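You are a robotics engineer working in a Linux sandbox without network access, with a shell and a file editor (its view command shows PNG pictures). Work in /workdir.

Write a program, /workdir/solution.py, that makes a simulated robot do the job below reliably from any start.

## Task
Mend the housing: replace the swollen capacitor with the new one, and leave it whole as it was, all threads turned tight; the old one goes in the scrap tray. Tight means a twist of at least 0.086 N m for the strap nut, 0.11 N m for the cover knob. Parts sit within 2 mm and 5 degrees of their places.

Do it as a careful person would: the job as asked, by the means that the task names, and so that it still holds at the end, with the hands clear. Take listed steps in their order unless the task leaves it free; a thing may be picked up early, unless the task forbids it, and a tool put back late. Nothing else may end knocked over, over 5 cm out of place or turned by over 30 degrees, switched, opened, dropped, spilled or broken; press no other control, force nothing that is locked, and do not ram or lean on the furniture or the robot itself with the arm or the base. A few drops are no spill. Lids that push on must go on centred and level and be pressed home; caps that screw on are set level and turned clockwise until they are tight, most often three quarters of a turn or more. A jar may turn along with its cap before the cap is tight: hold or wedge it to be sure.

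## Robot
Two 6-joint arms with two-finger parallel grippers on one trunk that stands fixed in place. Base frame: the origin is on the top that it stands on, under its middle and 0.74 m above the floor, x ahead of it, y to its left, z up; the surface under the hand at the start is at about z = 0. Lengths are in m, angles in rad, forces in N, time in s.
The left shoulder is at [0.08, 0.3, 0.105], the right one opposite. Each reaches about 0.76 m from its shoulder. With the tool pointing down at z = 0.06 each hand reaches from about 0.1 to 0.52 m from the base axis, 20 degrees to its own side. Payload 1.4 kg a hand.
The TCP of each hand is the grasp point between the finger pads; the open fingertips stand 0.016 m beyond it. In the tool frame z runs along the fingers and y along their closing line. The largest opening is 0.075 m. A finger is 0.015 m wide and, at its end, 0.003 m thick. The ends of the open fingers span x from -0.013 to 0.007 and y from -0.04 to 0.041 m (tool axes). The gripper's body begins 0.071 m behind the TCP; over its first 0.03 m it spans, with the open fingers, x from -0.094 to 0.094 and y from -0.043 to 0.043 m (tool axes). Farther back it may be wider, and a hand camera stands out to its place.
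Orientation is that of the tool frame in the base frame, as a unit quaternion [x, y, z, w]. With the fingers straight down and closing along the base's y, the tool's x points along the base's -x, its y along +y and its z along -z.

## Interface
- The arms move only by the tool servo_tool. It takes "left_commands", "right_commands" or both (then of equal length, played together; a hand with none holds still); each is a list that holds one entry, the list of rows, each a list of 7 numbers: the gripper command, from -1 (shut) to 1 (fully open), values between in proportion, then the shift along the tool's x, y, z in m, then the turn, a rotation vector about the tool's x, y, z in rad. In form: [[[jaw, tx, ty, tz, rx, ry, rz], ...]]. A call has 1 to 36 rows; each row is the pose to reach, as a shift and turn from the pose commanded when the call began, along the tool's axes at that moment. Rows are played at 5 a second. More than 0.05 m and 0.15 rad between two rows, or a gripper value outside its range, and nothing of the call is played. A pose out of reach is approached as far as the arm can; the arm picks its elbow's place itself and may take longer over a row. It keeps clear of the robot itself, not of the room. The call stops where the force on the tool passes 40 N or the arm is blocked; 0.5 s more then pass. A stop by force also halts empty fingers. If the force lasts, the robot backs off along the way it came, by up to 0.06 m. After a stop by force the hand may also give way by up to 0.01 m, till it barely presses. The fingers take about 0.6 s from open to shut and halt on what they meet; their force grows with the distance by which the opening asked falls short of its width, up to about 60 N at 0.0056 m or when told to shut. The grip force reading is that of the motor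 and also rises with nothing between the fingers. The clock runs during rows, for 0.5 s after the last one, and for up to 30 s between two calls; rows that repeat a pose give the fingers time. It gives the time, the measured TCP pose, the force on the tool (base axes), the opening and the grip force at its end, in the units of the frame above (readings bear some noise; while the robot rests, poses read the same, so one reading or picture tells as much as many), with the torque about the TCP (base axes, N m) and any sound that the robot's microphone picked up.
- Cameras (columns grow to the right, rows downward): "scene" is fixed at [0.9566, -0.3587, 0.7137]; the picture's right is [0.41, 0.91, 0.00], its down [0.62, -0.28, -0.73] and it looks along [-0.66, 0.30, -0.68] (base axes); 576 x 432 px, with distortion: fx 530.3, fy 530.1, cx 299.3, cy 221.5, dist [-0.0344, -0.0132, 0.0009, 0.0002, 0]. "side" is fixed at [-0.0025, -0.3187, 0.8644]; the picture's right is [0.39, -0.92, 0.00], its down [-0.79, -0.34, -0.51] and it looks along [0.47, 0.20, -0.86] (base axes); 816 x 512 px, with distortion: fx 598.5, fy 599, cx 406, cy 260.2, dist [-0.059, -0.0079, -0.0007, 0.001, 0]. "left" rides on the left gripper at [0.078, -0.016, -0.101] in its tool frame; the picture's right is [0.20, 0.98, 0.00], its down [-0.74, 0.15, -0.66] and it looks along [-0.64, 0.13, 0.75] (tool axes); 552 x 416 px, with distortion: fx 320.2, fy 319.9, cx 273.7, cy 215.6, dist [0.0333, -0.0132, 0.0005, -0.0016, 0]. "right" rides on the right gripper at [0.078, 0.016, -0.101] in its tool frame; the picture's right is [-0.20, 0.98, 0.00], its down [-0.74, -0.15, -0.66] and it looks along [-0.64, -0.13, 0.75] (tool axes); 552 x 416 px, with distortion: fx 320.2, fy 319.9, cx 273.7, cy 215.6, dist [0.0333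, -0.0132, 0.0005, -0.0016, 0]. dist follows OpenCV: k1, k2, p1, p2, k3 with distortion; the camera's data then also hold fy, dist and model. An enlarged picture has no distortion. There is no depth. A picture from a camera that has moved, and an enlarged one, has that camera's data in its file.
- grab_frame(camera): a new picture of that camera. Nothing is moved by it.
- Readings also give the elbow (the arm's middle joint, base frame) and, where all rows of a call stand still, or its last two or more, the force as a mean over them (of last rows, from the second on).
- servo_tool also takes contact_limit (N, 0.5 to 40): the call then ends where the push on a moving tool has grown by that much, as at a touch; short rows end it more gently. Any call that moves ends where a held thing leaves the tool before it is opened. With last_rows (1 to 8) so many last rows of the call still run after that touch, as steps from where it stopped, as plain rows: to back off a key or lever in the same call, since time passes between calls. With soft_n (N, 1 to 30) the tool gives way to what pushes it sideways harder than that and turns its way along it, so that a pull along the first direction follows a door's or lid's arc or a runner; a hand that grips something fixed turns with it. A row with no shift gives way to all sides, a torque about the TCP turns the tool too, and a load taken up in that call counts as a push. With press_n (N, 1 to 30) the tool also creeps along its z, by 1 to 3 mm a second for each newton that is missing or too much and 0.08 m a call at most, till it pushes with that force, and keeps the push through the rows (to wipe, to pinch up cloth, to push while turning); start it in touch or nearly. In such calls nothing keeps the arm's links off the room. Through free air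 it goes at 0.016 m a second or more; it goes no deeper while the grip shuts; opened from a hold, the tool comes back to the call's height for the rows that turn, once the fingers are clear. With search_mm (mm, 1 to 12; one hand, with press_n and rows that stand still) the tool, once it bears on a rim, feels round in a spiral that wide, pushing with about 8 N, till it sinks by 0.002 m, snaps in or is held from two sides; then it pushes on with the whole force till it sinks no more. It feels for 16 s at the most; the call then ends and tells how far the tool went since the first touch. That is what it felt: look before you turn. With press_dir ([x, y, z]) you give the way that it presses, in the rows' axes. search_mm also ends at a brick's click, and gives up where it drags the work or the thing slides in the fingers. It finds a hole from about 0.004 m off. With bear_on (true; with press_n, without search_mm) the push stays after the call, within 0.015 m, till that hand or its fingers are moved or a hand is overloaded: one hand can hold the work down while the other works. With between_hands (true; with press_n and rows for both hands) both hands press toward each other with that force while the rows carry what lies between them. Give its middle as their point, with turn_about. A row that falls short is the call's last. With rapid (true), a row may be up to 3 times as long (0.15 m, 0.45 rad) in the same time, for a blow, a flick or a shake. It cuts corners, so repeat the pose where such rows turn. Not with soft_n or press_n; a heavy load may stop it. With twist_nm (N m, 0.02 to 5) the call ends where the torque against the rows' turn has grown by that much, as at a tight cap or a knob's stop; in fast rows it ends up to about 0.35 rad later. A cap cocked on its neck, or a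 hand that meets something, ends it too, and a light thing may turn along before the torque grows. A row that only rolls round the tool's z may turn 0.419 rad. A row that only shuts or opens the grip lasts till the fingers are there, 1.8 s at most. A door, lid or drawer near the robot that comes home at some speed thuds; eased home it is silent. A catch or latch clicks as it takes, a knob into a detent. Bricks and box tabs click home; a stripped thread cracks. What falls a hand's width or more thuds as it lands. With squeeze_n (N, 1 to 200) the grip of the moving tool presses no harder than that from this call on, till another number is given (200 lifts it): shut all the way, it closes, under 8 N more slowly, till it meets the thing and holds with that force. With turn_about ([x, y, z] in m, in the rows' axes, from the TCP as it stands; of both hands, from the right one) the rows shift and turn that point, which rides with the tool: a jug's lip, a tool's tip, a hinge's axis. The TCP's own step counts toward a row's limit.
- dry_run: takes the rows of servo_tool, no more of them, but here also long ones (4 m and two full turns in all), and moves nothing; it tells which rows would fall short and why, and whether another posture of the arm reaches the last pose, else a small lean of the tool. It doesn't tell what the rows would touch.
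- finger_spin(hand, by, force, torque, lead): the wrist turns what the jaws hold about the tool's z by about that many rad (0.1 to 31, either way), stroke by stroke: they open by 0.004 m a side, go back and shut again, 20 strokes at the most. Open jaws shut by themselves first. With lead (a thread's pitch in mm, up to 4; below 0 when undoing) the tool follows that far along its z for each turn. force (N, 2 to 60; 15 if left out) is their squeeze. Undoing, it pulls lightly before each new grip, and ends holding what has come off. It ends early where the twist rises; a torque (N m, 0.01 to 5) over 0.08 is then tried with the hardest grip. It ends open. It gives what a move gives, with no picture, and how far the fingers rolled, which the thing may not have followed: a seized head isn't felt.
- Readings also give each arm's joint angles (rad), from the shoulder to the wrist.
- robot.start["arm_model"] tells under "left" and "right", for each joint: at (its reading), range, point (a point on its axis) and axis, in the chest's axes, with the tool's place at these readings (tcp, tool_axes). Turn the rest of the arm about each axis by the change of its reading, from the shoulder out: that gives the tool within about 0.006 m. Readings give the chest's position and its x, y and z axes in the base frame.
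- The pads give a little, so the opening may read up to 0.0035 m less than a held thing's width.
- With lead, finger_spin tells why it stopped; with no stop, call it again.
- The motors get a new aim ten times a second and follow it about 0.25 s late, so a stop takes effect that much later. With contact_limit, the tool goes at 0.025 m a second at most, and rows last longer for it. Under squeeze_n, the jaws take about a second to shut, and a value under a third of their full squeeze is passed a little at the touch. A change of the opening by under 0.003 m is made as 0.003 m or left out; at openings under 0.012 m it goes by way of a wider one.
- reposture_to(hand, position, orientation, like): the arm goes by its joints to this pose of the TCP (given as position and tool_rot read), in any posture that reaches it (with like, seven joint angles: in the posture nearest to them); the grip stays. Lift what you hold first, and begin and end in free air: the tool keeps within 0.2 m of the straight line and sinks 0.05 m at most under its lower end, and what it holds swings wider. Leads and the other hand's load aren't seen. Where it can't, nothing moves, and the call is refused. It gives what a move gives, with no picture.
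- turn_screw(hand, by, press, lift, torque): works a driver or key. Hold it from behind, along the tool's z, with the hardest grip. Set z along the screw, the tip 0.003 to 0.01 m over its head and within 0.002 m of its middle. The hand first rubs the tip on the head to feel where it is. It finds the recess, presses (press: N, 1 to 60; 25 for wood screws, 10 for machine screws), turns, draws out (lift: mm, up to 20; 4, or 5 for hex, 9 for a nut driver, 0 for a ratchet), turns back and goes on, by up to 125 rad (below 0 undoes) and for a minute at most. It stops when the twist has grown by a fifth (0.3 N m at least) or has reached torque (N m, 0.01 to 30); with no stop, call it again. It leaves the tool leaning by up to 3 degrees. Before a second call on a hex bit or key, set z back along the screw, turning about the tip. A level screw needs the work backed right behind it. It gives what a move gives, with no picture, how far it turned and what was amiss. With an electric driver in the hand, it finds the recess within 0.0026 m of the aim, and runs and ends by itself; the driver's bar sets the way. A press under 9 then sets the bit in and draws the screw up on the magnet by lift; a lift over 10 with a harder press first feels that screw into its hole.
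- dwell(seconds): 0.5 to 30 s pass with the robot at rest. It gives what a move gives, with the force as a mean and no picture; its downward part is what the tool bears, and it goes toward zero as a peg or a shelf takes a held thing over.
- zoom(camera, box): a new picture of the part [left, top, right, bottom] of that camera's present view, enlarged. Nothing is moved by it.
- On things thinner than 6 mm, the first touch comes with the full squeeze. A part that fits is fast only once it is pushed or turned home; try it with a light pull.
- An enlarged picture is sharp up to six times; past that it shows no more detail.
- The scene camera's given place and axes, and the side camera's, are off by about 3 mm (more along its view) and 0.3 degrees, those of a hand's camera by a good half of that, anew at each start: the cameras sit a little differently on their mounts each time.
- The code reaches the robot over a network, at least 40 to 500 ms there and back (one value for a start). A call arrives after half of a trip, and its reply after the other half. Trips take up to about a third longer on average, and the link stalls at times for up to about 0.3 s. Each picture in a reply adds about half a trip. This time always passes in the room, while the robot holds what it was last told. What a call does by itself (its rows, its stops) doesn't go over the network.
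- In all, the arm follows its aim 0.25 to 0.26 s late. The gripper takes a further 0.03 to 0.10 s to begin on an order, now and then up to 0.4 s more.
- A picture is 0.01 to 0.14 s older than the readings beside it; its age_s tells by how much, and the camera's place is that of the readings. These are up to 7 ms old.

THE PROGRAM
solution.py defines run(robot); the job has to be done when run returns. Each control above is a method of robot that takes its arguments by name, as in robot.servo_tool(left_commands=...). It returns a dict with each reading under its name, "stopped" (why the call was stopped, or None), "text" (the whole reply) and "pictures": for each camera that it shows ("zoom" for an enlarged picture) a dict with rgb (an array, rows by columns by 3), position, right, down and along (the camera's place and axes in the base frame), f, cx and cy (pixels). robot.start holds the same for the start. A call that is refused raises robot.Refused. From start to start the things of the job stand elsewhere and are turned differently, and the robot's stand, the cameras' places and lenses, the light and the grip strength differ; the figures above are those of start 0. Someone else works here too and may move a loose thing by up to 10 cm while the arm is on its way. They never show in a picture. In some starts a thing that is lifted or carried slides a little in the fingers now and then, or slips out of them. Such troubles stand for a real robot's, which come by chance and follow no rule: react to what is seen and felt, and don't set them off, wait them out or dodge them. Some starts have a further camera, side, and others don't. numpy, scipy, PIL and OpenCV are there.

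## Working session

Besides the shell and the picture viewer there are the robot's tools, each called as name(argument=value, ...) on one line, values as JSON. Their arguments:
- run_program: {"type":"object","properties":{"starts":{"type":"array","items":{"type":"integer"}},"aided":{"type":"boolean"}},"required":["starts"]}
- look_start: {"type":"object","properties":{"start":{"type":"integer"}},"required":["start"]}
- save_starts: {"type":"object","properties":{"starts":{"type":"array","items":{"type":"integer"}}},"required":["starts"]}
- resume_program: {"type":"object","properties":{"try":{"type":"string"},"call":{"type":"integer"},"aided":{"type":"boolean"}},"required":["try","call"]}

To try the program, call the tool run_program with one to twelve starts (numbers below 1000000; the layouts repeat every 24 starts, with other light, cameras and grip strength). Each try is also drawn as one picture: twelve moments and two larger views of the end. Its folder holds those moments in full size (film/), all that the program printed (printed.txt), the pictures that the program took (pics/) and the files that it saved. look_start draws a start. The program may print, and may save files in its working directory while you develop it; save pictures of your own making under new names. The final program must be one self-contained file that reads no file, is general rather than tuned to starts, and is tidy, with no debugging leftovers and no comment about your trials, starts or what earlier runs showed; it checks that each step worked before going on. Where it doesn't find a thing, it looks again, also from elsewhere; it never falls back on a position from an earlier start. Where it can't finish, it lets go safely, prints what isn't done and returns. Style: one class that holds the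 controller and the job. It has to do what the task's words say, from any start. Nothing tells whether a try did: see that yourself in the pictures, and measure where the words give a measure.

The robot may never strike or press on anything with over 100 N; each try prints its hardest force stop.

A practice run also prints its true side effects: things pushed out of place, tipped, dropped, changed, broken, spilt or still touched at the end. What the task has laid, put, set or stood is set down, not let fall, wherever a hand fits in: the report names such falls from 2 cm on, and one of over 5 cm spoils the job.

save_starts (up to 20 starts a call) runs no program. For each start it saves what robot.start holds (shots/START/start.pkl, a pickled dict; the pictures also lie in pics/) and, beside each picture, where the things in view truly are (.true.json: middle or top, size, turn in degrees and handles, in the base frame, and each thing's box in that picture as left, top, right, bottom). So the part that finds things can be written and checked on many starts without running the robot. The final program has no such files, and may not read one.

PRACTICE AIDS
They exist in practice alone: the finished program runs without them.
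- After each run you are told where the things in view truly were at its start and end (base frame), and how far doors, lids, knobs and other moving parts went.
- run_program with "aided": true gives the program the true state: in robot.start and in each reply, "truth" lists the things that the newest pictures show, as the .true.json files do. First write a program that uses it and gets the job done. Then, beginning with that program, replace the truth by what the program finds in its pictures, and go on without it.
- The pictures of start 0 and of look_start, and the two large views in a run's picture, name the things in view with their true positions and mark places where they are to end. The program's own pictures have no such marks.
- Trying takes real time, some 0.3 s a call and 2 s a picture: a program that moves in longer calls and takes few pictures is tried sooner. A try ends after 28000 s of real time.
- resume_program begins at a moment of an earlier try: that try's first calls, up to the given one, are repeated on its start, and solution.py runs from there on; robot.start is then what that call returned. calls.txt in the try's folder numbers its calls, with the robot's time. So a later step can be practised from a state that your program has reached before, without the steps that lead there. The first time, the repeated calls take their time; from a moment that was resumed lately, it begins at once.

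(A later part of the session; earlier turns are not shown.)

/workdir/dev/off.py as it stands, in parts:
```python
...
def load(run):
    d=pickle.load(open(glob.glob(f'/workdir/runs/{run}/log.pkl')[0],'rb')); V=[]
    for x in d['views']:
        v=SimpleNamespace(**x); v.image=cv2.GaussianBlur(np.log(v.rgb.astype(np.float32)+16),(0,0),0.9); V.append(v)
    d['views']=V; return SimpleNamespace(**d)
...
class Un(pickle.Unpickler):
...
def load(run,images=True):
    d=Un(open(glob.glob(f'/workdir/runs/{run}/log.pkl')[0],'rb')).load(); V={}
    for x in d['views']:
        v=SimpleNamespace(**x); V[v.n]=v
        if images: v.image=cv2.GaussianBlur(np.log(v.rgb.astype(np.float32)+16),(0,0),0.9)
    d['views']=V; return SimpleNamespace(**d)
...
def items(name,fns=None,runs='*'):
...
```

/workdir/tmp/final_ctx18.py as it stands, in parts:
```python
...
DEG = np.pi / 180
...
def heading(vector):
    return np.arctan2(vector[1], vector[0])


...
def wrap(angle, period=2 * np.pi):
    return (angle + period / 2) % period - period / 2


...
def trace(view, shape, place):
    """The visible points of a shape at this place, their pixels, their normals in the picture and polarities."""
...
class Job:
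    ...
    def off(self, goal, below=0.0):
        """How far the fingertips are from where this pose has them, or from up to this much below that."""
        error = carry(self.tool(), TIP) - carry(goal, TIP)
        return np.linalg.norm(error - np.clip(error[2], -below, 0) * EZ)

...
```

```bash
cd /workdir && cat dev/mix.py | head -150; cat dev/off.py | head -60
```

```text
# ---- development only
import pickle, time, traceback, glob, io, os, gzip
np.set_printoptions(precision=1, suppress=True, linewidth=170)
KINDS={k:globals()[k] for k in 'HOUSING TRAY BOARD LEAFLET COVER KNOB NUT STRAP CAPACITOR SWOLLEN'.split()}
class Pk(pickle.Pickler):
    def persistent_id(s,o): return next((k for k,v in KINDS.items() if v is o),None)
class Un(pickle.Unpickler):
    def persistent_load(s,k): return KINDS[k]
class Cut(Exception): pass
class Proxy:
    def __init__(s,robot): s.r=robot; s.start=robot.start; s.Refused=robot.Refused; s.n=0; s.truth={}
    def __getattr__(s,k):
        f=getattr(s.r,k)
        def g(**a):
            if s.n>MAXCALL: raise Cut()
            r=f(**a); s.n+=1
            for k,t in enumerate(r.get('truth') or []): s.truth[t['name']+(str(k%2) if 'nut' in t['name'] else '')]=t
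            return r
        return g
FITS=[]; _fit=fit_shape
def fit_shape(views,shape,*a,**k):
    f=_fit(views,shape,*a,**k); f.view=views[0]; f.shape=shape; FITS.append(f); del FITS[:-200]; return f
TRACE=open('trace.txt','w'); LOG=open('log.pkl','wb'); LASTV=[None]
def record(*x): Pk(LOG).dump(x); LOG.flush()
class Dev(Job):
    def __init__(s,robot,resume=None):
        robot=Proxy(robot); s.first=0; s.nv=0; s.t0=time.time()
        if resume:
            d=Un(gzip.open('/workdir/runs/%s/%d.ck'%resume,'rb')).load(); robot.start=dict(robot.start,**d.pop('start')); robot.n=d.pop('n'); vars(s).update(dict(barred=[],sounds='',leeway=.033),**d); [(vars(t).setdefault('misses',0),vars(t).setdefault('shunned',[]),vars(t).setdefault('doubts',0),vars(t).setdefault('fallen',True if t.holder=='table' and t.local is not None and (t.local[2,2]<.7 or not t.sure) else False)) for t in s.things.values()]; s.robot=robot; s.first=resume[1] if resume[1]<100 else d['first']-1
            for a in s.arms.values(): a.skin=hand_skin(a.mount)
            s.cells=lattice((0.15, 0), 0.7, 0.005); vars(s).setdefault('beyond',s.bare&False)
        else: super().__init__(robot)
    def log(s,*a): print('%d %.0f'%(s.robot.n,s.reading['t']),*a,file=TRACE,flush=True)
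    def checkpoint(s,name):
        d={k:v for k,v in vars(s).items() if k not in('robot','t0','cells')}; d['reading']={k:v for k,v in s.reading.items() if k!='pictures'}
        for a in s.arms.values(): a.lens.rgb=a.lens.image=a.lens.blind=None
        with gzip.open('%s.ck'%name,'wb',1) as f: Pk(f).dump(dict(d,start=dict(s.robot.start,pictures=dict.fromkeys(s.robot.start['pictures'])),n=s.robot.n))
    def steps(s):
        def wrap_(k,words,step):
            def f(*a):
                if s.first<=k:
                    s.first=k+1; s.checkpoint(k); s.log('== STEP',k,words,'real %.0f'%(time.time()-s.t0))
                try: return step(*a)
                except (Mishap,Unfinished) as e:
                    s.log('!!',type(e).__name__,str(e)[:90],'@','>'.join(x.name for x in traceback.extract_tb(e.__traceback__)[1:] if x.name not in('g','f'))); s.checkpoint(100+s.robot.n); raise
            return f
        return [(w,wrap_(k,w,st),*n) for k,(w,st,*n) in enumerate(super().steps())][s.first:LAST]
    def look(s,*a,**k):
        v=super().look(*a,**k); v.n=s.nv=s.nv+1; v.call=s.robot.n; LASTV[0]=v
        d={k:x for k,x in vars(v).items() if k not in('image','rgb','blind')}
        record('view',dict(d,rgb=cv2.imencode('.png',v.rgb)[1],blind=cv2.imencode('.png',v.blind)[1],mount=s.camera_mount(),truth=s.robot.truth)); return v
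    def command(s,rows,bound=False,**o):
        try: return super().command(rows,bound,**o)
        finally:
            r=s.reading; h=s.arm.side; extra=[l for l in r['text'].split('\n') if 'heard' in l or 'short' in l]
            record('call',dict(n=s.robot.n,side=h,rows=rows,o=o,tool=s.tool(),lead=s.arm.lead,housing=s.housing(),rd={k:v for k,v in r.items() if k not in('pictures','truth')}))
            if extra or r['stopped'] and 'torque grew' not in r['stopped']: s.log('   call',str(r['stopped'])[:70],*[x[-90:] for x in extra],'F',np.array(r[h+'_wrist_force']))
    def play(s,path,jaw=None,**o):
        who=sys._getframe(1).f_code.co_name; who='lift' if who=='draw_back' and sys._getframe(3).f_code.co_name=='draw_out' else 'seat' if who=='slide' and sys._getframe(2).f_code.co_name=='seat' else who
        if DROP and s.held and len(path)>1+(who=='approach') and who in('approach','lift','seat'):
            if not hasattr(s,'rng'): s.rng=np.random.default_rng(int(s.robot.start['pictures']['scene']['rgb'].sum())+SEED if s.robot.start['pictures']['scene'] else SEED); s.drops=0
            if s.drops<DROP['most'] and s.rng.random()<DROP.get(s.held.name.split()[0],0)*DROP.get(who,1):
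                s.drops+=1; k=s.rng.integers(1,len(path)); super().play(path[:k]); s.log(' DROP',who,s.held.name,s.middle(s.held)*1e3)
                s.robot.servo_tool(**{s.arm.side+'_commands':[[[jaw_for(s.gap()+.008),0,0,0,0,0,0]]]}); s.set_jaw(); s.set_jaw(); path=path[k:]
        return super().play(path,jaw,**o)
    def press(s,goal,depth,*a,**k):
        h=super().press(goal,depth,*a,**k); s.log('  press %.0f -> %.1f'%(depth*1e3,h*1e3),'off',difference(s.tool(),goal)[:2]*1e3,'F',s.value('wrist_force'),sys._getframe(1).f_code.co_name); return h
    def follow(s,poses,**o):
        r=super().follow(poses,**o)
        if sys._getframe(1).f_code.co_name=='close': s.log('  rock h %.1f'%((s.tool()[2,3]-poses[-1][2,3])*1e3+1),'F',s.value('wrist_force'))
        return r
    def grasp(s,t,w):
        s.log(' grasp',t.name,'lean %.0f r %.0f elbow %.2f'%(np.arccos(-s.tool()[2,2])/DEG,s.reach(s.tool()[:3,3])*1e3,s.joints()[2]),'tip',carry(inverse(s.place(t))@s.tool(),TIP)*1e3,(inverse(s.place(t))@s.tool())[:3,1]*100)
        super().grasp(t,w); s.log('   gap %.1f/%.1f'%(s.gap()*1e3,w*1e3))
    def missed(s,t,w): s.log('   MISS gap %.1f/%.1f'%(s.gap()*1e3,w*1e3)); super().missed(t,w)
    def reach_into(s,t,aim): s.log('  reach_into'); super().reach_into(t,aim)
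    def turning_range(s,t):
        r=super().turning_range(t); s.log('  range lean %.2f span %.2f'%(r[0],r[2]-r[1])); return r
    def release(s,holder,place,o):
        s.log(' release',s.held.name,holder,place[:3,3]*1e3,'tilt %.0f'%(np.arccos(min(1,place[2,2]))/DEG)); super().release(holder,place,o)
    def stroke(s,t,grip,a,b,rise,pull=0.0,*x,**k):
        r=super().stroke(t,grip,a,b,rise,pull,*x,**k); d=carry(s.tool(),TIP)-s.place_on_thread(t)-t.kind.hold*EZ
        s.log('  %s %.2f pull %.0f raised %.1f d%s gap %.1f Tz %.2f'%('stroke' if k.get('bound') else 'back',s.hand_yaw()-a,pull*1e3,t.raised*1e3,d*1e3,s.gap()*1e3,s.value('wrist_torque')[2]),'STOP' if r else '')
        return r
import sys
def traced(name,what):
    def g(s,*a,**k):
        t=s.things['housing'] if what=='housing' else s.held if what=='held' else a[0] if what=='arg' else None
        if t and t.local is None: t=None; what_=None
        else: what_=what
        FITS.clear(); P=(t.local if what=='held' else s.place(t)) if t else None; r='raised'
        try: r=getattr(Job,name)(s,*a,**k); return r
        finally:
            out=''; v=LASTV[0]
            if t: Q=r.place if hasattr(r,'place') else t.local if what=='held' else s.place(t); d=difference(Q,P); out='%s d%s r%s'%(t.name,d[:3]*1e3,d[3:]/DEG)
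            F=[f for f in FITS if f.view.rgb is v.rgb]
            if F:
                f=r if hasattr(r,'place') and r.view.rgb is v.rgb else next((f for f in F if t and np.allclose(f.place[:3,3],t.local[:3,3])),None) or max(F[-(3 if name=='sight_seated' else 12):],key=lambda f:f.support)
                im=v.rgb.copy(); im[v.blind>0]=(im[v.blind>0]*.7+[40,0,40]).astype(np.uint8)
                for u in trace(f.view,f.shape,f.place)[1]: cv2.circle(im,tuple(np.round(u*16).astype(int)),16,(0,255,0),-1,cv2.LINE_AA,4)
                cv2.imwrite('v%03d.jpg'%v.n,im[...,::-1]); out+=' sup %.2f n%d v%d'%(f.support,f.count,v.n)
            if t and v: record('sight',dict(fn=name,name=t.name,kind=t.kind,prior=P,after=Q,v=v.n,square=getattr(t,'square',None)))
            if what_ in('arg','housing'):
                m=carry(Q,t.kind.middle); c=[x for n,x in s.robot.truth.items() if 'centre' in x and {'old':'swollen','housing':'brown'}.get(t.name.split()[0],t.name.split()[0]) in n and not(t.name=='cover' and 'knob' in n)]
                if c:
                    x=min(c,key=lambda x:np.linalg.norm(m-x['centre'])); out+=' err%s'%((m-x['centre'])*1e3).round()
                    if x['tilt'] or Q[2,2]<.99: out+=' tilt %.0f/%.0f'%(np.arccos(min(1,Q[2,2]))/DEG,x['tilt'])
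            if what=='housing' and s.sightings: out+=' mis %.0f'%s.sightings[-1].misfit
            s.log('  '+name,'-> %.2f'%r.support if hasattr(r,'place') else 'None' if r is None and name=='make_out' else '' if r is True or r is np.True_ or r is None else 'h %.1f tilt %.1f'%(r[0]*1e3,r[1]/DEG) if isinstance(r,tuple) else str(r),out); FITS.clear()
    setattr(Dev,name,g)
for n,w in(('sight_housing','housing'),('scan_housing','housing'),('sight_held','held'),('sight','arg'),('make_out','arg'),('locate','arg'),('locate_tray','arg'),('sight_flat','arg'),('find_camera',None),('check_face','arg'),('check_seat','arg'),('sight_seated','arg')):
    if hasattr(Job,n): traced(n,w)
RESUME=None; LAST=None; DROP=None; SEED=1; MAXCALL=1e9
def run(robot):
    j=Dev(robot,RESUME)
    try: j.mend()
    except Cut: pass
    finally: j.log('== END')
"""offline helpers: exec(open('dev/off.py').read())"""
import sys,pickle,glob,json,time
exec(''.join(open(f).read() for f in sorted(glob.glob('/workdir/src/[a-d]_*.py'))))
np.set_printoptions(precision=2, suppress=True, linewidth=170)
def toolof(rd,h): return pose(rd[h+'_position'],Rotation.from_quat(rd[h+'_tool_rot']).as_matrix())
def blindfingers(v,M,gap,grow=0.002):
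    for s in finger_solids(gap):
        P=carry(M,s); L=carry(inverse(v.pose),P)
        paint(v,v.blind,P,grow*v.focal[0]/0.13)
def draw(v,shape=None,place=None,s=2,col=(0,255,0),im=None,blind=True):
    if im is None:
        im=v.rgb.copy()
        if blind: im[v.blind>0]=(im[v.blind>0]*0.7+[40,0,40]).astype(np.uint8)
        im=cv2.resize(im,None,fx=s,fy=s,interpolation=cv2.INTER_CUBIC)
    if shape is not None:
        for u in trace(v,shape,place)[1]: cv2.circle(im,tuple(np.round(((u+.5)*s-.5)*16).astype(int)),14,col,-1,cv2.LINE_AA,4)
    return im
def mont(ims,n,f='/workdir/tmp/a.png',scale=1):
    h=max(i.shape[0] for i in ims); w=max(i.shape[1] for i in ims)
    M=np.zeros((h*((len(ims)+n-1)//n),w*n,3),np.uint8)
    for k,i in enumerate(ims): M[k//n*h:k//n*h+i.shape[0],k%n*w:k%n*w+i.shape[1]]=i
    if scale!=1: M=cv2.resize(M,None,fx=scale,fy=scale,interpolation=cv2.INTER_AREA)
    cv2.imwrite(f,M[...,::-1])
def tune(items,shape,PD,keys,spread,its=4,reach=.0008,sd=1.0):
    """items: list of [view,place]; refines PD and the places"""
    P0=dict(PD)
    for it in range(its):
        n=len(keys); A=np.eye(n)/sd**2; b=np.array([P0[k]-PD[k] for k in keys])/sd**2; back=[]; allg=[]
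        for v,pl in items:
            rates,gaps,cl,gr=measure_edges(v,shape,pl,reach); X0=trace(v,shape,pl)[0]; D=[]
            H=np.zeros((n+6,n+6)); r=np.zeros(n+6)
            for k in keys:
                PD[k]+=1e-5; X1=trace(v,shape,pl)[0]; PD[k]-=1e-5
                if len(X1)!=len(X0) or len(gaps)==0: break
                D.append(((X1-X0)*rates[:,:3]).sum(1)/1e-5)
            else:
                no=np.hypot(.4*gr,.0001); Jm=np.c_[np.array(D).T,rates]; w=cl/(1+(gaps/no/2)**2)**2/no**2/4
                H=Jm.T@(Jm*w[:,None]); r=Jm.T@(gaps*w); allg.append(gaps[cl>.5])
            H[n:,n:]+=np.diag(1/np.square(spread)); Hi=np.linalg.inv(H[n:,n:]); K=H[:n,n:]@Hi
            A+=H[:n,:n]-K@H[n:,:n]; b+=r[:n]-K@r[n:]; back.append((Hi,H[n:,:n],r[n:]))
        d=np.linalg.solve(A,b)
        for k,x in zip(keys,d): PD[k]+=x
        for item,(Hi,B,r) in zip(items,back): item[1]=nudged(item[1],Hi@(r-B@d))
        print('median gap %.3f'%(np.median(np.abs(np.concatenate(allg)))*1000),{k:round(float(PD[k]),2) for k in keys})
    print('sd',dict(zip(keys,np.sqrt(np.diag(np.linalg.inv(A))).round(2).tolist())))
def load(run):
    d=pickle.load(open(glob.glob(f'/workdir/runs/{run}/log.pkl')[0],'rb')); V=[]
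    for x in d['views']:
        v=SimpleNamespace(**x); v.image=cv2.GaussianBlur(np.log(v.rgb.astype(np.float32)+16),(0,0),0.9); V.append(v)
    d['views']=V; return SimpleNamespace(**d)
def label(im,t):
    im=np.ascontiguousarray(im).copy(); cv2.putText(im,str(t),(4,18),0,0.6,(0,255,255),2); return im
def truths(k):
    T={}
    for f in glob.glob(f'/workdir/shots/{k}/pics/*.true.json'):
        for t in json.load(open(f))['things']: T[t['name']]=t
    return T
KINDS={k:globals()[k] for k in 'HOUSING TRAY BOARD LEAFLET COVER KNOB NUT STRAP CAPACITOR SWOLLEN'.split()}
class Un(pickle.Unpickler):
    def persistent_load(s,k): return KINDS[k]
```

```bash
cd /workdir && sed -n 250,378p src/h_skills.py; grep -n "def aligned" -A14 src/*.py; grep -n "def squared" -A22 src/*.py; grep -n "^ROLLS" src/*.py; grep -n "^COVER" -A6 src/*.py
```

```text
                    self.check_housing()
                self.settle(aim(), MM, 1)
                if self.off(aim()) < 0.003:
                    return
            self.rise(HOVER)
        self.reach_into(thing, aim)

    def place_on_thread(self, thing):
        return self.home(thing)[:3, 3] + thing.raised * EZ

    def unscrew(self, thing):
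        """Turn a nut or the knob until it comes off in the fingers."""
        kind = thing.kind
        lean, first, last = self.turning_range(thing)
        grip, rise = tip_at(kind.hold * EZ, 0, lean), kind.pitch * (last - first) / (2 * np.pi)
        for count in range(int(3 * kind.rest / rise)):
            self.regrip(thing, grip, first, count % 4 == 1)
            pull = 0.006 * (thing.raised + rise > 0.55 * kind.rest)
            self.stroke(thing, grip, first, last, rise, pull, jaw=-1.0, bound=True, squeeze_n=kind.squeeze)
            if self.gap() < 0.7 * kind.width:
                self.missed(thing, kind.width)
            thing.raised = min(thing.raised + rise, kind.rest)
            if pull and self.comes_up(upright(self.place_on_thread(thing), last) @ grip):
                thing.holder, thing.local, thing.width, thing.square, self.held = "hand", inverse(grip), self.gap(), True, thing
                return self.draw_out(thing)
        raise Unfinished(f"the {thing.name} does not come loose")

    def comes_up(self, goal):
        """Whether the hand, which pulls lightly at a part on its thread, has risen from goal; in doubt it pulls a little harder."""
        height = self.tool()[2, 3] - goal[2, 3]
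        if 1.7 * MM < height < 4.5 * MM:
            height = self.press(goal, -0.01)
            if height < 4.5 * MM:
                self.press(goal, 0)
        return height >= 4.5 * MM

    def take_off(self, thing):
        if thing.holder == "housing":
            (self.unscrew if thing.kind.pitch else self.lift_off)(thing)
        if thing.holder == "hand":
            self.park()
        elif thing.fallen:
            self.stand_up(thing, self.out_of_the_way)
        if not (self.closed() or self.yaw_known):
            self.study_housing()

    def out_of_the_way(self, thing):
        return np.linalg.norm((self.middle(thing) - self.housing()[:3, 3])[:2]) > 0.078 + thing.kind.size[0] / 2

    def scrap(self, thing):
        """Pull the old capacitor and set it down in the tray; if it has fallen in, it is left so only where the hand cannot get hold of it."""
        tray = self.things["tray"]
        if thing.holder == "housing":
            self.lift_off(thing)
        elif thing.holder == "table":
            self.locate_tray(tray)
            self.locate(thing)
            if self.in_tray(thing) and len(thing.shunned) > 1:
                return
            self.pick(thing, *self.first_grip(thing))
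        self.locate_tray(tray)
        self.set_down(self.binning(thing), 0.004)
        self.reserved.pop(thing.name, None)

    def in_tray(self, thing):
        return (np.abs(carry(inverse(self.place(self.things["tray"])), self.middle(thing))[:2]) < (0.06, 0.05)).all()

    def binning(self, thing):
        """A plan for leaving a capacitor in the tray, as squarely on one of its faces and as near the middle as the arm can."""
        tray = self.things["tray"]
        offsets = sorted(([x, y, 0.004] for x in np.linspace(-0.032, 0.032, 5) for y in np.linspace(-0.022, 0.022, 3)), key=np.linalg.norm)
        walls = self.solids(tray)[1:]

        def plan(grip, opening):
            face = min(np.vstack([np.eye(3), -np.eye(3)]), key=lambda axis: axis @ grip[:3, 2])
            for tilt in np.r_[np.arange(0, 1.3, 0.15), -0.2, -0.4, -0.6]:
                up = np.cos(tilt) * face + np.sin(tilt) * unit(np.cross(face, np.cross(face, grip[:3, 0])))
                for goal in self.landings(thing, grip, up, carry(self.place(tray), offsets), opening, 0.006):
                    if clearance(carry(goal @ inverse(grip), thing.kind.skin), walls) > 0.008:
                        yield goal
        return plan

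    def seat(self, thing, aim, rests):
        """Lower the held part onto its seat, feeling round for it; aim gives the part's place, rests whether it has got there."""
        kind, taken = thing.kind, thing.local
        over = (kind.entry + 0.006) * EZ
        self.travel(shifted(aim() @ inverse(thing.local), over + 0.002 * EZ))
        for count in range(3 if kind is COVER else 7):
            if count % 2 == 0:
                view = self.look(self.place(thing)[:3, 3] * (1, 1, 0) + 0.05 * EZ, 0.075) if kind is not COVER else None
                if not self.sight_held() or thing.local[:3, 2] @ taken[:3, 2] < np.cos(15 * DEG):
                    break
                if view and not self.sight_housing(view=view):
                    self.check_housing()
            goal = aim() @ inverse(thing.local)
            if count:
                thing.misses += 1
                goal = shifted(goal, PROBES[thing.misses % len(PROBES)] * (1.1 * MM if kind is CAPACITOR else 1.5 * MM))
            if self.straight(goal) is None:
                break
            self.slide(shifted(goal, over - 0.003 * EZ), 0.005)
            self.settle(shifted(goal, over - 0.003 * EZ), 0.35 * MM)
            if rests(goal):
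                return
            self.slide(shifted(self.tool(), (goal[2, 3] - self.tool()[2, 3]) * EZ + over), 0.008, bound=True)
        self.park()
        if kind.pitch and thing.fallen and self.standing(thing):
            thing.local = overturned(kind, thing.local)
        raise Mishap(f"the {thing.name} does not go onto its seat")

    def press(self, goal, depth, pace=0.003):
        """Push down to this depth under goal, and give the height over goal at which the hand comes to rest."""
        self.slide(shifted(goal, -depth * EZ), pace, bound=True)
        return self.tool()[2, 3] - goal[2, 3]

    def plug_in(self, goal):
        """Press the capacitor into its socket; tells whether it has snapped in or holds against a light pull."""
        self.sounds = ""
        height = self.press(goal, 0.007)
        if height > CAPACITOR.entry + 0.4 * MM or height > CAPACITOR.entry - MM and self.press(goal, 0.013) > height - MM:
            return False
        if self.press(goal, 0.022) < 2.5 * MM and "snap" in self.sounds:
            return True
        return self.press(goal, 0.03) < 2.5 * MM and ("snap" in self.sounds or self.press(goal, -0.007) < 0.003)

    def hang_on(self, goal):
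        """Lower the strap over its studs; tells whether it lies on the pillars."""
        return self.press(goal, -0.007) < STRAP.entry - 2.2 * MM and self.press(goal, 0.003) < 1.8 * MM

src/d_parts.py:250:def aligned(kind, place, like):
src/d_parts.py-251-    """The same place of a symmetric thing, turned about its own axis so as to be most like another."""
src/d_parts.py-252-    turn = heading(place[:3, :3].T @ like[:3, 0])
src/d_parts.py-253-    return place @ upright(CENTRE, turn - wrap(turn, kind.period) if kind.period else turn)
src/d_parts.py-254-
src/d_parts.py-255-
src/d_parts.py-256-def squared(kind, local):
src/d_parts.py-257-    """A part's place in the tool frame once the pads have pushed it into line between them."""
src/d_parts.py-258-    closing = local[1, :3]
src/d_parts.py-259-    if kind is COVER and abs(local[1, 3]) > 0.04:
src/d_parts.py-260-        return local
src/d_parts.py-261-    if kind.period or abs(closing[2]) > 0.7:
src/d_parts.py-262-        index = np.abs(closing).argmax() if kind.period else 2
src/d_parts.py-263-        axis = np.eye(3)[index] * np.sign(closing[index])
src/d_parts.py-264-    else:
src/d_parts.py:256:def squared(kind, local):
src/d_parts.py-257-    """A part's place in the tool frame once the pads have pushed it into line between them."""
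src/d_parts.py-258-    closing = local[1, :3]
src/d_parts.py-259-    if kind is COVER and abs(local[1, 3]) > 0.04:
src/d_parts.py-260-        return local
src/d_parts.py-261-    if kind.period or abs(closing[2]) > 0.7:
src/d_parts.py-262-        index = np.abs(closing).argmax() if kind.period else 2
src/d_parts.py-263-        axis = np.eye(3)[index] * np.sign(closing[index])
src/d_parts.py-264-    else:
src/d_parts.py-265-        axis = closing if kind is COVER else unit(closing * (1, 1, 0))
src/d_parts.py-266-    turn = rot(np.cross(local[:3, :3] @ axis, EY)) @ local[:3, :3]
src/d_parts.py-267-    centre = kind.middle if abs(closing[2]) > 0.7 else kind.hold * EZ
src/d_parts.py-268-    return pose(carry(local, centre) * (1, 0, 1) - turn @ centre, turn)
src/d_parts.py-269-
src/d_parts.py-270-
src/d_parts.py-271-def screened(shape, place, solids):
src/d_parts.py-272-    """The shape of a thing at this place, less what these solids hide."""
src/d_parts.py-273-    cylinders = [(*at[:2, 3], size[0], at[2, 3] - size[1] / 2, at[2, 3] + size[1] / 2) for at, size in solids if len(size) == 2]
src/d_parts.py-274-    boxes = [grown(solid, MM) for solid in solids if len(solid[1]) == 3]
src/d_parts.py-275-    return lambda eye: placed(inverse(place), unhidden(placed(place, shape(eye)), carry(place, eye), cylinders, boxes))
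src/d_parts.py-276-
src/d_parts.py-277-
src/d_parts.py-278-def masked(view, solids):
src/e_control.py:22:ROLLS = np.array([0, 0.5, -0.5, 1, -1, 1.3, -1.3, 1.55, -1.55, 1.8, -1.8])  # yaws of the hand from the outward direction
src/d_parts.py:135:COVER = part(cover_outline, [drum(0, 0, 62.2, 0, 56), drum(0, 0, 58, 56, 60), drum(0, 0, 14, 60, 72)], "brown", (36, 90), 0,
src/d_parts.py-136-             68.4, 68.4, 28, 50, 45, (0.3, 0.38, 0.46, 0.54), 81)
src/d_parts.py-137-KNOB = part(knob_outline, [drum(0, 0, 12.5, 0, 18)], "brass", (7, 21), 0, 8.5, 8.7, 24, 34, 20, (0.22, 0.3, 0.12, 0.4), 9, 7.5, 1.25, 0.25)
src/d_parts.py-138-NUT = part(nut_outline, [drum(0, 0, 8.7, 0, 12)], "brass", (5, 15), 0, 9.4, 7.7, 17, 24, 20, (0.22, 0.3, 0.12, 0.4), 10.3, 5.1, 0.8, 0.2)
src/d_parts.py-139-STRAP = part(strap_outline, [PLATE, STRAP_GRIP], "red", (5, 19), np.pi, 8.7, 13.7, 23.5, 32, 25, (0.1, 0.2, 0.3, 0.0, 0.4), 12.6)
src/d_parts.py-140-CAPACITOR = part(capacitor_outline, [PLUG, CAN], "blue", (9, 30), np.pi, 31, 24.7, 37.5, 42.5, 40, (0.1, 0.2, 0.3, 0.0, 0.4), 5.8)
src/d_parts.py-141-SWOLLEN = SimpleNamespace(**{**vars(CAPACITOR), "colour": "soot"})
```

```bash
cd /workdir && cat > tmp/cy.py <<'EOF'
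exec(open('/workdir/dev/off.py').read())
for run in sorted(glob.glob('/workdir/runs/06[89]_start*')+glob.glob('/workdir/runs/06[1-5]_start*')):
    try: f=open(run+'/log.pkl','rb')
    except OSError: continue
    seq=[]; V={}; est=[]
    steps={}
    for l in open(run+'/trace.txt'):
        if '== STEP' in l: p=l.split(); steps[int(p[0])]=int(p[4])
    if 17 not in steps.values() or 0 not in steps.values(): continue
    while True:
        try: k,d=Un(f).load()
        except EOFError: break
        if k=='view':
            T=d['truth']; c=T.get('housing cover'); h=T.get('brown switch housing')
            if c and h:
                key=[x for x in c if 'turn' in x or 'yaw' in x][0]
                st=max([s for n,s in steps.items() if n<=d['call']] or [0])
                seq.append((st,c[key],h[key],c['centre'][2]))
    out=[]; last=None
    y0=seq[0][1]-seq[0][2]
    for st,c,h,z in seq:
        r=int(round(wrap((c-h-y0)*DEG)/DEG))
        if last is None or abs(r-last[1])>=1: out.append('%d:%d%s'%(st,r,'^' if z>0.06 else '_' if z<0.045 else ''))
        last=(st,r)
    print(run[14:],' '.join(out)[:170],'END',last[1])
EOF
python3 tmp/cy.py
```

```text
061_start157 2:0 6:26^ 15:0^ 15:1 16:0 END 0
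061_start159 2:0 6:-29^ 6:-30_ 15:0^ END 0
061_start161 2:0 6:27^ 6:28_ 15:1^ 15:2 END 2
061_start163 2:0 6:24^ 6:25_ 15:2^ END 2
061_start164 2:0 6:7^ 15:-3^ END -3
061_start165 2:0 6:-22^ 15:-7^ 16:-6 END -6
061_start166 2:0 5:-1 6:-30^ 15:1^ 15:0 16:1 END 1
061_start167 2:0 6:21^ 7:22_ 8:21_ 13:22_ 15:-3^ END -3
061_start168 2:0 6:-26^ 15:-24_ 15:-1^ 16:0 END 0
061_start169 2:0 6:20^ 6:21_ 15:1^ END 1
061_start170 2:0 6:27^ 6:29_ 15:2^ 15:3 END 3
061_start171 2:0 6:-26^ 15:2^ END 2
064_start140 2:0 6:7^ 15:-3^ END -3
064_start171 2:0 6:-25^ 15:3^ 15:2 END 2
064_start172 2:0 6:25^ 14:24_ 15:0^ 16:-1 END -1
064_start173 2:0 6:-29^ 6:-30_ 15:-1^ END -1
064_start174 2:0 6:-19^ 6:-18_ 14:-17_ 15:1^ 15:2 END 2
064_start176 2:0 6:9^ 7:8_ 15:0^ END 0
064_start177 2:0 6:-28^ 8:-29_ 15:-3^ 15:-4 END -4
064_start178 2:0 6:-31^ 8:-32_ 13:-33_ 13:-32_ 14:-33_ 15:1^ 16:2 END 2
064_start181 2:0 6:26^ 15:0^ END 0
064_start182 2:0 6:23^ 6:24_ 13:25_ 15:1^ 15:2 END 2
064_start183 2:0 6:-30^ 13:-31_ 13:-30_ 14:-31_ 15:0^ END 0
065_start175 2:0 6:29^ 6:38_ 15:15^ 15:16 16:15 16:16 16:15 END 15
065_start186 2:0 6:-17^ 15:2^ END 2
065_start187 2:0 6:24^ 6:26_ 15:0^ 15:1 END 1
065_start189 2:0 6:-6^ 6:-4^ 6:84^ 6:86_ 15:9^ END 9
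065_start192 2:0 6:-25_ 15:-26^ 16:-25 16:-24 END -24
065_start203 2:0 6:20^ 6:21_ 15:-1^ END -1
065_start204 2:0 6:24^ 6:23_ 15:-5^ 15:-6 END -6
068_start205 2:0 6:19^ 15:1^ END 1
068_start206 2:0 6:14^ 6:23_ 13:24_ 15:11^ END 11
068_start207 2:0 6:-30^ 14:-31_ 15:0^ END 0
068_start208 2:0 6:22^ 13:23_ 13:24_ 15:0^ END 0
068_start209 2:0 6:27^ 6:28_ 15:1^ END 1
068_start210 2:0 6:-14^ 15:3^ END 3
068_start211 2:0 6:24^ 6:28_ 15:3^ 15:4 END 4
068_start212 2:0 6:1^ 15:-2^ END -2
068_start213 2:0 6:-47^ 15:-7^ END -7
068_start214 2:0 6:-26^ 6:-27_ 15:0^ END 0
068_start215 2:0 6:25^ 6:24_ 7:23_ 7:24_ 8:25_ 14:26_ 15:-1^ END -1
068_start216 2:0 6:-14^ 6:-15_ 15:-1^ 16:0 END 0
069_start217 2:0 6:6^ 6:7_ 15:1^ 15:0 16:1 16:0 END 0
069_start218 2:0 6:-7^ 13:-6_ 15:1^ 15:2 END 2
069_start219 2:0 6:-23^ 6:-22_ 15:5^ 15:4 END 4
069_start220 2:0 6:24^ 6:23_ 14:22_ 15:-2^ END -2
069_start221 2:0 6:-29^ 15:0^ 15:-1 END -1
069_start222 2:0 6:-30^ 15:6^ 16:7 END 7
069_start223 2:0 6:26^ 6:28_ 15:1^ 15:2 END 2
069_start224 2:0 6:6^ 8:5_ 10:6_ 13:5_ 13:6_ 15:1^ END 1
069_start225 2:0 6:5^ 15:0^ 15:1 END 1
069_start226 2:0 6:-29^ 6:-30_ 13:-31_ 15:-1^ 16:-2 END -2
069_start227 2:0 6:20^ 15:1^ END 1
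069_start228 2:0 6:25^ 6:24_ 15:-6^ END -6
```

```bash
cd /workdir && cat > tmp/cy2.py <<'EOF'
exec(open('/workdir/dev/off.py').read())
for run in sys.argv[1:]:
    f=open('/workdir/runs/'+run+'/log.pkl','rb'); V={}; out=[]; b0=None; lastcall=None
    while True:
        try: k,d=Un(f).load()
        except EOFError: break
        if k=='view': V[d['n']]=d
        if k=='call': lastcall=d
        if k=='view' and b0 is None and lastcall and 'housing cover' in d['truth']:
            c=d['truth']['housing cover']; key=[x for x in c if 'turn' in x or 'yaw' in x][0]; t0=c[key]
            if d['n']>6: b0=heading(lastcall['housing'][:3,0])/DEG
        if k=='sight' and d['name']=='cover':
            v=V[d['v']]; c=v['truth']['housing cover']; M=v['tool'] if d['fn']=='sight_held' else np.eye(4)
            P,Q=M@d['prior'],M@d['after']
            e=lambda X: wrap((heading(X[:3,0])/DEG-b0-(c[key]-t0))*DEG)/DEG
            out.append('%s@%d true %.0f err %.1f>%.1f tilt %.0f/%.0f hand %.0f'%(d['fn'][5:],v['call'],wrap((c[key]-t0)*DEG)/DEG,e(P),e(Q),np.arccos(min(1,Q[2,2]))/DEG,c['tilt'],heading(v['tool'][:3,1])/DEG))
    print(run); print('  '+'\n  '.join(out))
EOF
python3 tmp/cy2.py 068_start206 068_start213 069_start222 069_start228 065_start204 061_start165 065_start175 065_start192 068_start205
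```

```text
068_start206
  _held@104 true 14 err 0.1>0.2 tilt 0/0 hand 74
  @484 true 23 err -8.5>-8.5 tilt 0/0 hand 74
  @486 true 23 err -8.5>-8.5 tilt 0/0 hand 74
  _held@497 true 10 err -9.4>-9.3 tilt 0/0 hand 60
  _seated@510 true 10 err -9.1>-9.3 tilt 0/0 hand 60
068_start213
  _held@114 true -47 err 6.6>6.4 tilt 0/1 hand 67
  @508 true -47 err 6.5>6.5 tilt 0/0 hand 66
  @510 true -47 err 6.5>6.5 tilt 0/0 hand 66
  _held@518 true -7 err 6.8>6.9 tilt 1/1 hand 107
  _seated@531 true -7 err 6.8>6.8 tilt 0/0 hand 107
069_start222
  _held@166 true -30 err -5.8>-6.0 tilt 1/1 hand 75
  @586 true -30 err -5.8>-5.8 tilt 0/0 hand 75
  @588 true -30 err -5.8>-5.8 tilt 0/0 hand 75
  _held@599 true 6 err -6.4>-6.3 tilt 0/1 hand 110
  _seated@612 true 6 err -6.2>-6.3 tilt 0/0 hand 110
069_start228
  _held@142 true 25 err 4.6>4.5 tilt 1/0 hand 57
  @500 true 24 err 5.2>5.2 tilt 0/0 hand 56
  @502 true 24 err 5.2>5.2 tilt 0/0 hand 57
  _held@513 true -6 err 6.7>6.7 tilt 0/1 hand 28
  _seated@526 true -6 err 6.4>6.4 tilt 0/0 hand 28
065_start204
  _held@149 true 24 err 5.4>5.4 tilt 1/1 hand 57
  @611 true 23 err 6.0>6.0 tilt 0/0 hand 56
  @613 true 23 err 6.0>6.0 tilt 0/0 hand 56
  _held@623 true -5 err 6.0>6.0 tilt 0/0 hand 28
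  _seated@636 true -6 err 6.4>6.2 tilt 0/0 hand 28
061_start165
  _held@114 true -22 err 6.4>6.4 tilt 1/0 hand 92
  @515 true -22 err 6.3>6.3 tilt 0/0 hand 92
  @517 true -22 err 6.3>6.3 tilt 0/0 hand 92
  _held@528 true -7 err 6.3>6.3 tilt 0/1 hand 107
  _seated@541 true -7 err 6.9>7.0 tilt 0/0 hand 108
065_start175
  _held@143 true 29 err -4.3>-4.4 tilt 1/1 hand 123
  @662 true 38 err -12.9>-12.9 tilt 0/0 hand 124
  @664 true 38 err -12.9>-12.9 tilt 0/0 hand 124
  _held@674 true 15 err -14.9>-15.1 tilt 1/0 hand 99
  _seated@687 true 16 err -15.8>-16.0 tilt 0/0 hand 99
065_start192
  @148 true 0 err -0.1>-0.1 tilt 0/2 hand 123
  _seat@148 true 0 err -0.2>-0.1 tilt 0/2 hand 123
  e@148 true 0 err -0.2>-0.1 tilt 0/2 hand 123
  _seat@151 true 0 err -0.3>-0.3 tilt 0/2 hand 123
  out@171 true -25 err 24.7>24.3 tilt 1/0 hand 112
  e@171 true -25 err 24.7>24.7 tilt 0/0 hand 112
  @589 true -25 err 24.7>24.7 tilt 0/0 hand 114
  @591 true -25 err 24.7>24.7 tilt 0/0 hand 113
  _held@602 true -26 err 25.2>25.2 tilt 1/1 hand 113
  _seated@615 true -26 err 25.1>25.1 tilt 0/0 hand 113
068_start205
  _held@126 true 19 err -0.5>-0.5 tilt 0/1 hand 78
  @589 true 19 err -0.2>-0.2 tilt 0/0 hand 78
  @591 true 19 err -0.2>-0.2 tilt 0/0 hand 78
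  _held@602 true 1 err 0.1>-0.0 tilt 0/1 hand 60
  _seated@615 true 1 err 0.0>-0.2 tilt 0/0 hand 60
```

```bash
cd /workdir && cat > tmp/cy3.py <<'EOF'
exec(open('/workdir/dev/off.py').read())
R=[]
for run in sorted(glob.glob('/workdir/runs/06[89]_start*')+glob.glob('/workdir/runs/06[1-5]_start*')):
    try: f=open(run+'/log.pkl','rb')
    except OSError: continue
    V={}; b0=None; lastcall=None; t0=None; calls=[]
    while True:
        try: k,d=Un(f).load()
        except EOFError: break
        if k=='view': V[d['n']]=d
        if k=='call': lastcall=d; calls.append(d)
        if k=='view' and b0 is None and lastcall and 'housing cover' in d['truth']:
            c=d['truth']['housing cover']; key=[x for x in c if 'turn' in x or 'yaw' in x][0]; t0=c[key]
            if d['n']>6: b0=heading(lastcall['housing'][:3,0])/DEG
        if k=='sight' and d['name']=='cover' and d['fn']=='sight_held' and b0 is not None and d['v']<40:
            v=V[d['v']]; c=v['truth']['housing cover']; P=v['tool']@d['prior']
            e=wrap((heading(P[:3,0])/DEG-b0-(c[key]-t0))*DEG)/DEG
            hand=heading(v['tool'][:3,1])/DEG
            R.append((run[14:],e,c[key]-hand,c[key]+e-hand,np.arccos(-v['tool'][2,2])/DEG,(c[key]-t0))); break
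a=np.array([r[1:] for r in R])
print(len(a))
for N in (8,10,12,16,18,20,24,28,32,36,48): print(N,'after %.2f before %.2f'%(abs(np.exp(1j*N*a[:,1]*DEG).mean()),abs(np.exp(1j*N*a[:,2]*DEG).mean())))
for r in sorted(R,key=lambda r:r[1]): print(r[0],'err %.1f rel %.1f lean %.0f turn %.0f'%(r[1],r[2]%360,r[4],r[5]))
EOF
python3 tmp/cy3.py
```

```text
57
8 after 0.20 before 0.15
10 after 0.23 before 0.23
12 after 0.19 before 0.31
16 after 0.17 before 0.15
18 after 0.22 before 0.23
20 after 0.28 before 0.36
24 after 0.43 before 0.18
28 after 0.40 before 0.29
32 after 0.41 before 0.10
36 after 0.06 before 0.17
48 after 0.14 before 0.14
065_start189 err -12.1 rel 238.7 lean 0 turn -4
065_start194 err -10.1 rel 293.2 lean 17 turn 37
069_start222 err -5.8 rel 291.8 lean 17 turn -30
064_start175 err -4.4 rel 282.2 lean 16 turn 30
065_start175 err -4.3 rel 281.6 lean 16 turn 29
069_start219 err -3.5 rel 112.6 lean 17 turn 337
068_start210 err -2.6 rel 201.1 lean 17 turn -14
064_start171 err -2.4 rel 111.8 lean 16 turn 335
061_start163 err -0.7 rel 281.6 lean 16 turn 24
065_start186 err -0.6 rel 199.9 lean 17 turn -17
069_start220 err -0.5 rel 126.6 lean 16 turn 24
068_start205 err -0.5 rel 141.9 lean 17 turn 19
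061_start170 err -0.4 rel 282.0 lean 17 turn 27
064_start176 err -0.4 rel 135.9 lean 17 turn 9
061_start161 err -0.3 rel 318.9 lean 17 turn 27
069_start227 err -0.3 rel 250.5 lean 17 turn 20
068_start216 err -0.2 rel 203.6 lean 17 turn -14
069_start223 err -0.2 rel 277.0 lean 17 turn 26
068_start207 err -0.2 rel 86.1 lean 17 turn -30
064_start172 err -0.2 rel 125.6 lean 16 turn 25
061_start159 err -0.1 rel 86.1 lean 16 turn -29
068_start209 err -0.1 rel 319.0 lean 17 turn 27
068_start211 err -0.1 rel 280.7 lean 17 turn 24
064_start177 err -0.1 rel 83.4 lean 17 turn -28
064_start182 err -0.1 rel 192.1 lean 17 turn 23
065_start185 err -0.0 rel 318.9 lean 17 turn 27
064_start174 err 0.0 rel 285.4 lean 17 turn -19
069_start224 err 0.0 rel 136.3 lean 16 turn 6
068_start206 err 0.1 rel 192.0 lean 17 turn 14
061_start157 err 0.1 rel 140.7 lean 16 turn 26
069_start217 err 0.1 rel 99.6 lean 17 turn 6
069_start225 err 0.1 rel 84.3 lean 17 turn 5
065_start187 err 0.1 rel 281.3 lean 16 turn 24
069_start221 err 0.2 rel 124.9 lean 16 turn 331
068_start214 err 0.2 rel 98.3 lean 17 turn -26
065_start184 err 0.3 rel 225.3 lean 17 turn 23
069_start218 err 0.3 rel 280.3 lean 16 turn -7
061_start169 err 0.3 rel 99.6 lean 17 turn -340
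064_start178 err 0.3 rel 68.8 lean 17 turn -31
064_start183 err 0.4 rel 83.8 lean 16 turn -30
064_start181 err 0.4 rel 140.0 lean 16 turn 26
068_start215 err 0.4 rel 249.3 lean 17 turn 25
064_start173 err 0.5 rel 126.4 lean 17 turn 331
068_start208 err 0.5 rel 225.4 lean 17 turn 22
069_start226 err 0.5 rel 67.6 lean 16 turn -29
061_start166 err 1.3 rel 98.7 lean 16 turn -30
061_start168 err 1.3 rel 202.6 lean 17 turn -26
068_start212 err 1.4 rel 114.9 lean 17 turn 1
064_start140 err 2.6 rel 114.6 lean 16 turn 7
061_start164 err 2.8 rel 114.2 lean 16 turn 7
061_start167 err 3.0 rel 247.3 lean 17 turn 22
065_start188 err 3.2 rel 157.8 lean 34 turn -3
069_start228 err 4.6 rel 205.1 lean 17 turn 25
065_start204 err 5.4 rel 204.4 lean 16 turn 24
061_start165 err 6.4 rel 248.7 lean 17 turn -22
068_start213 err 6.6 rel 248.8 lean 17 turn -47
065_start191 err 16.5 rel 269.4 lean 10 turn 10
```

```bash
cd /workdir && ls runs/072_start242/pics | tail -40 | tr '\n' ' '; grep -n "zoom\|grab" runs/072_start242/calls.txt | tail -22
```

```text
548_zoom.json 548_zoom.png 559_zoom.json 559_zoom.png 573_zoom.json 573_zoom.png 582_zoom.json 582_zoom.png 598_zoom.json 598_zoom.png 599_zoom.json 599_zoom.png 602_zoom.json 602_zoom.png 604_zoom.json 604_zoom.png 615_zoom.json 615_zoom.png 627_zoom.json 627_zoom.png 628_zoom.json 628_zoom.png 631_zoom.json 631_zoom.png 633_zoom.json 633_zoom.png 645_zoom.json 645_zoom.png 646_zoom.json 646_zoom.png 659_zoom.json 659_zoom.png 673_zoom.json 673_zoom.png 687_zoom.json 687_zoom.png 697_zoom.json 697_zoom.png 698_zoom.json 698_zoom.png 481:481 910.8 s zoom
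482:482 911.1 s zoom
495:495 935.8 s zoom
506:506 968.6 s zoom
519:519 998.3 s zoom
528:528 1012.4 s zoom
543:543 1044.0 s zoom
544:544 1044.5 s zoom
547:547 1049.6 s zoom
549:549 1051.3 s zoom
560:560 1065.4 s zoom
572:572 1079.0 s zoom
573:573 1079.6 s zoom
576:576 1084.3 s zoom
578:578 1086.0 s zoom
589:589 1102.5 s zoom
590:590 1102.8 s zoom
603:603 1128.4 s zoom
616:616 1168.2 s zoom
629:629 1216.2 s zoom
639:639 1230.9 s zoom
640:640 1231.4 s zoom
```

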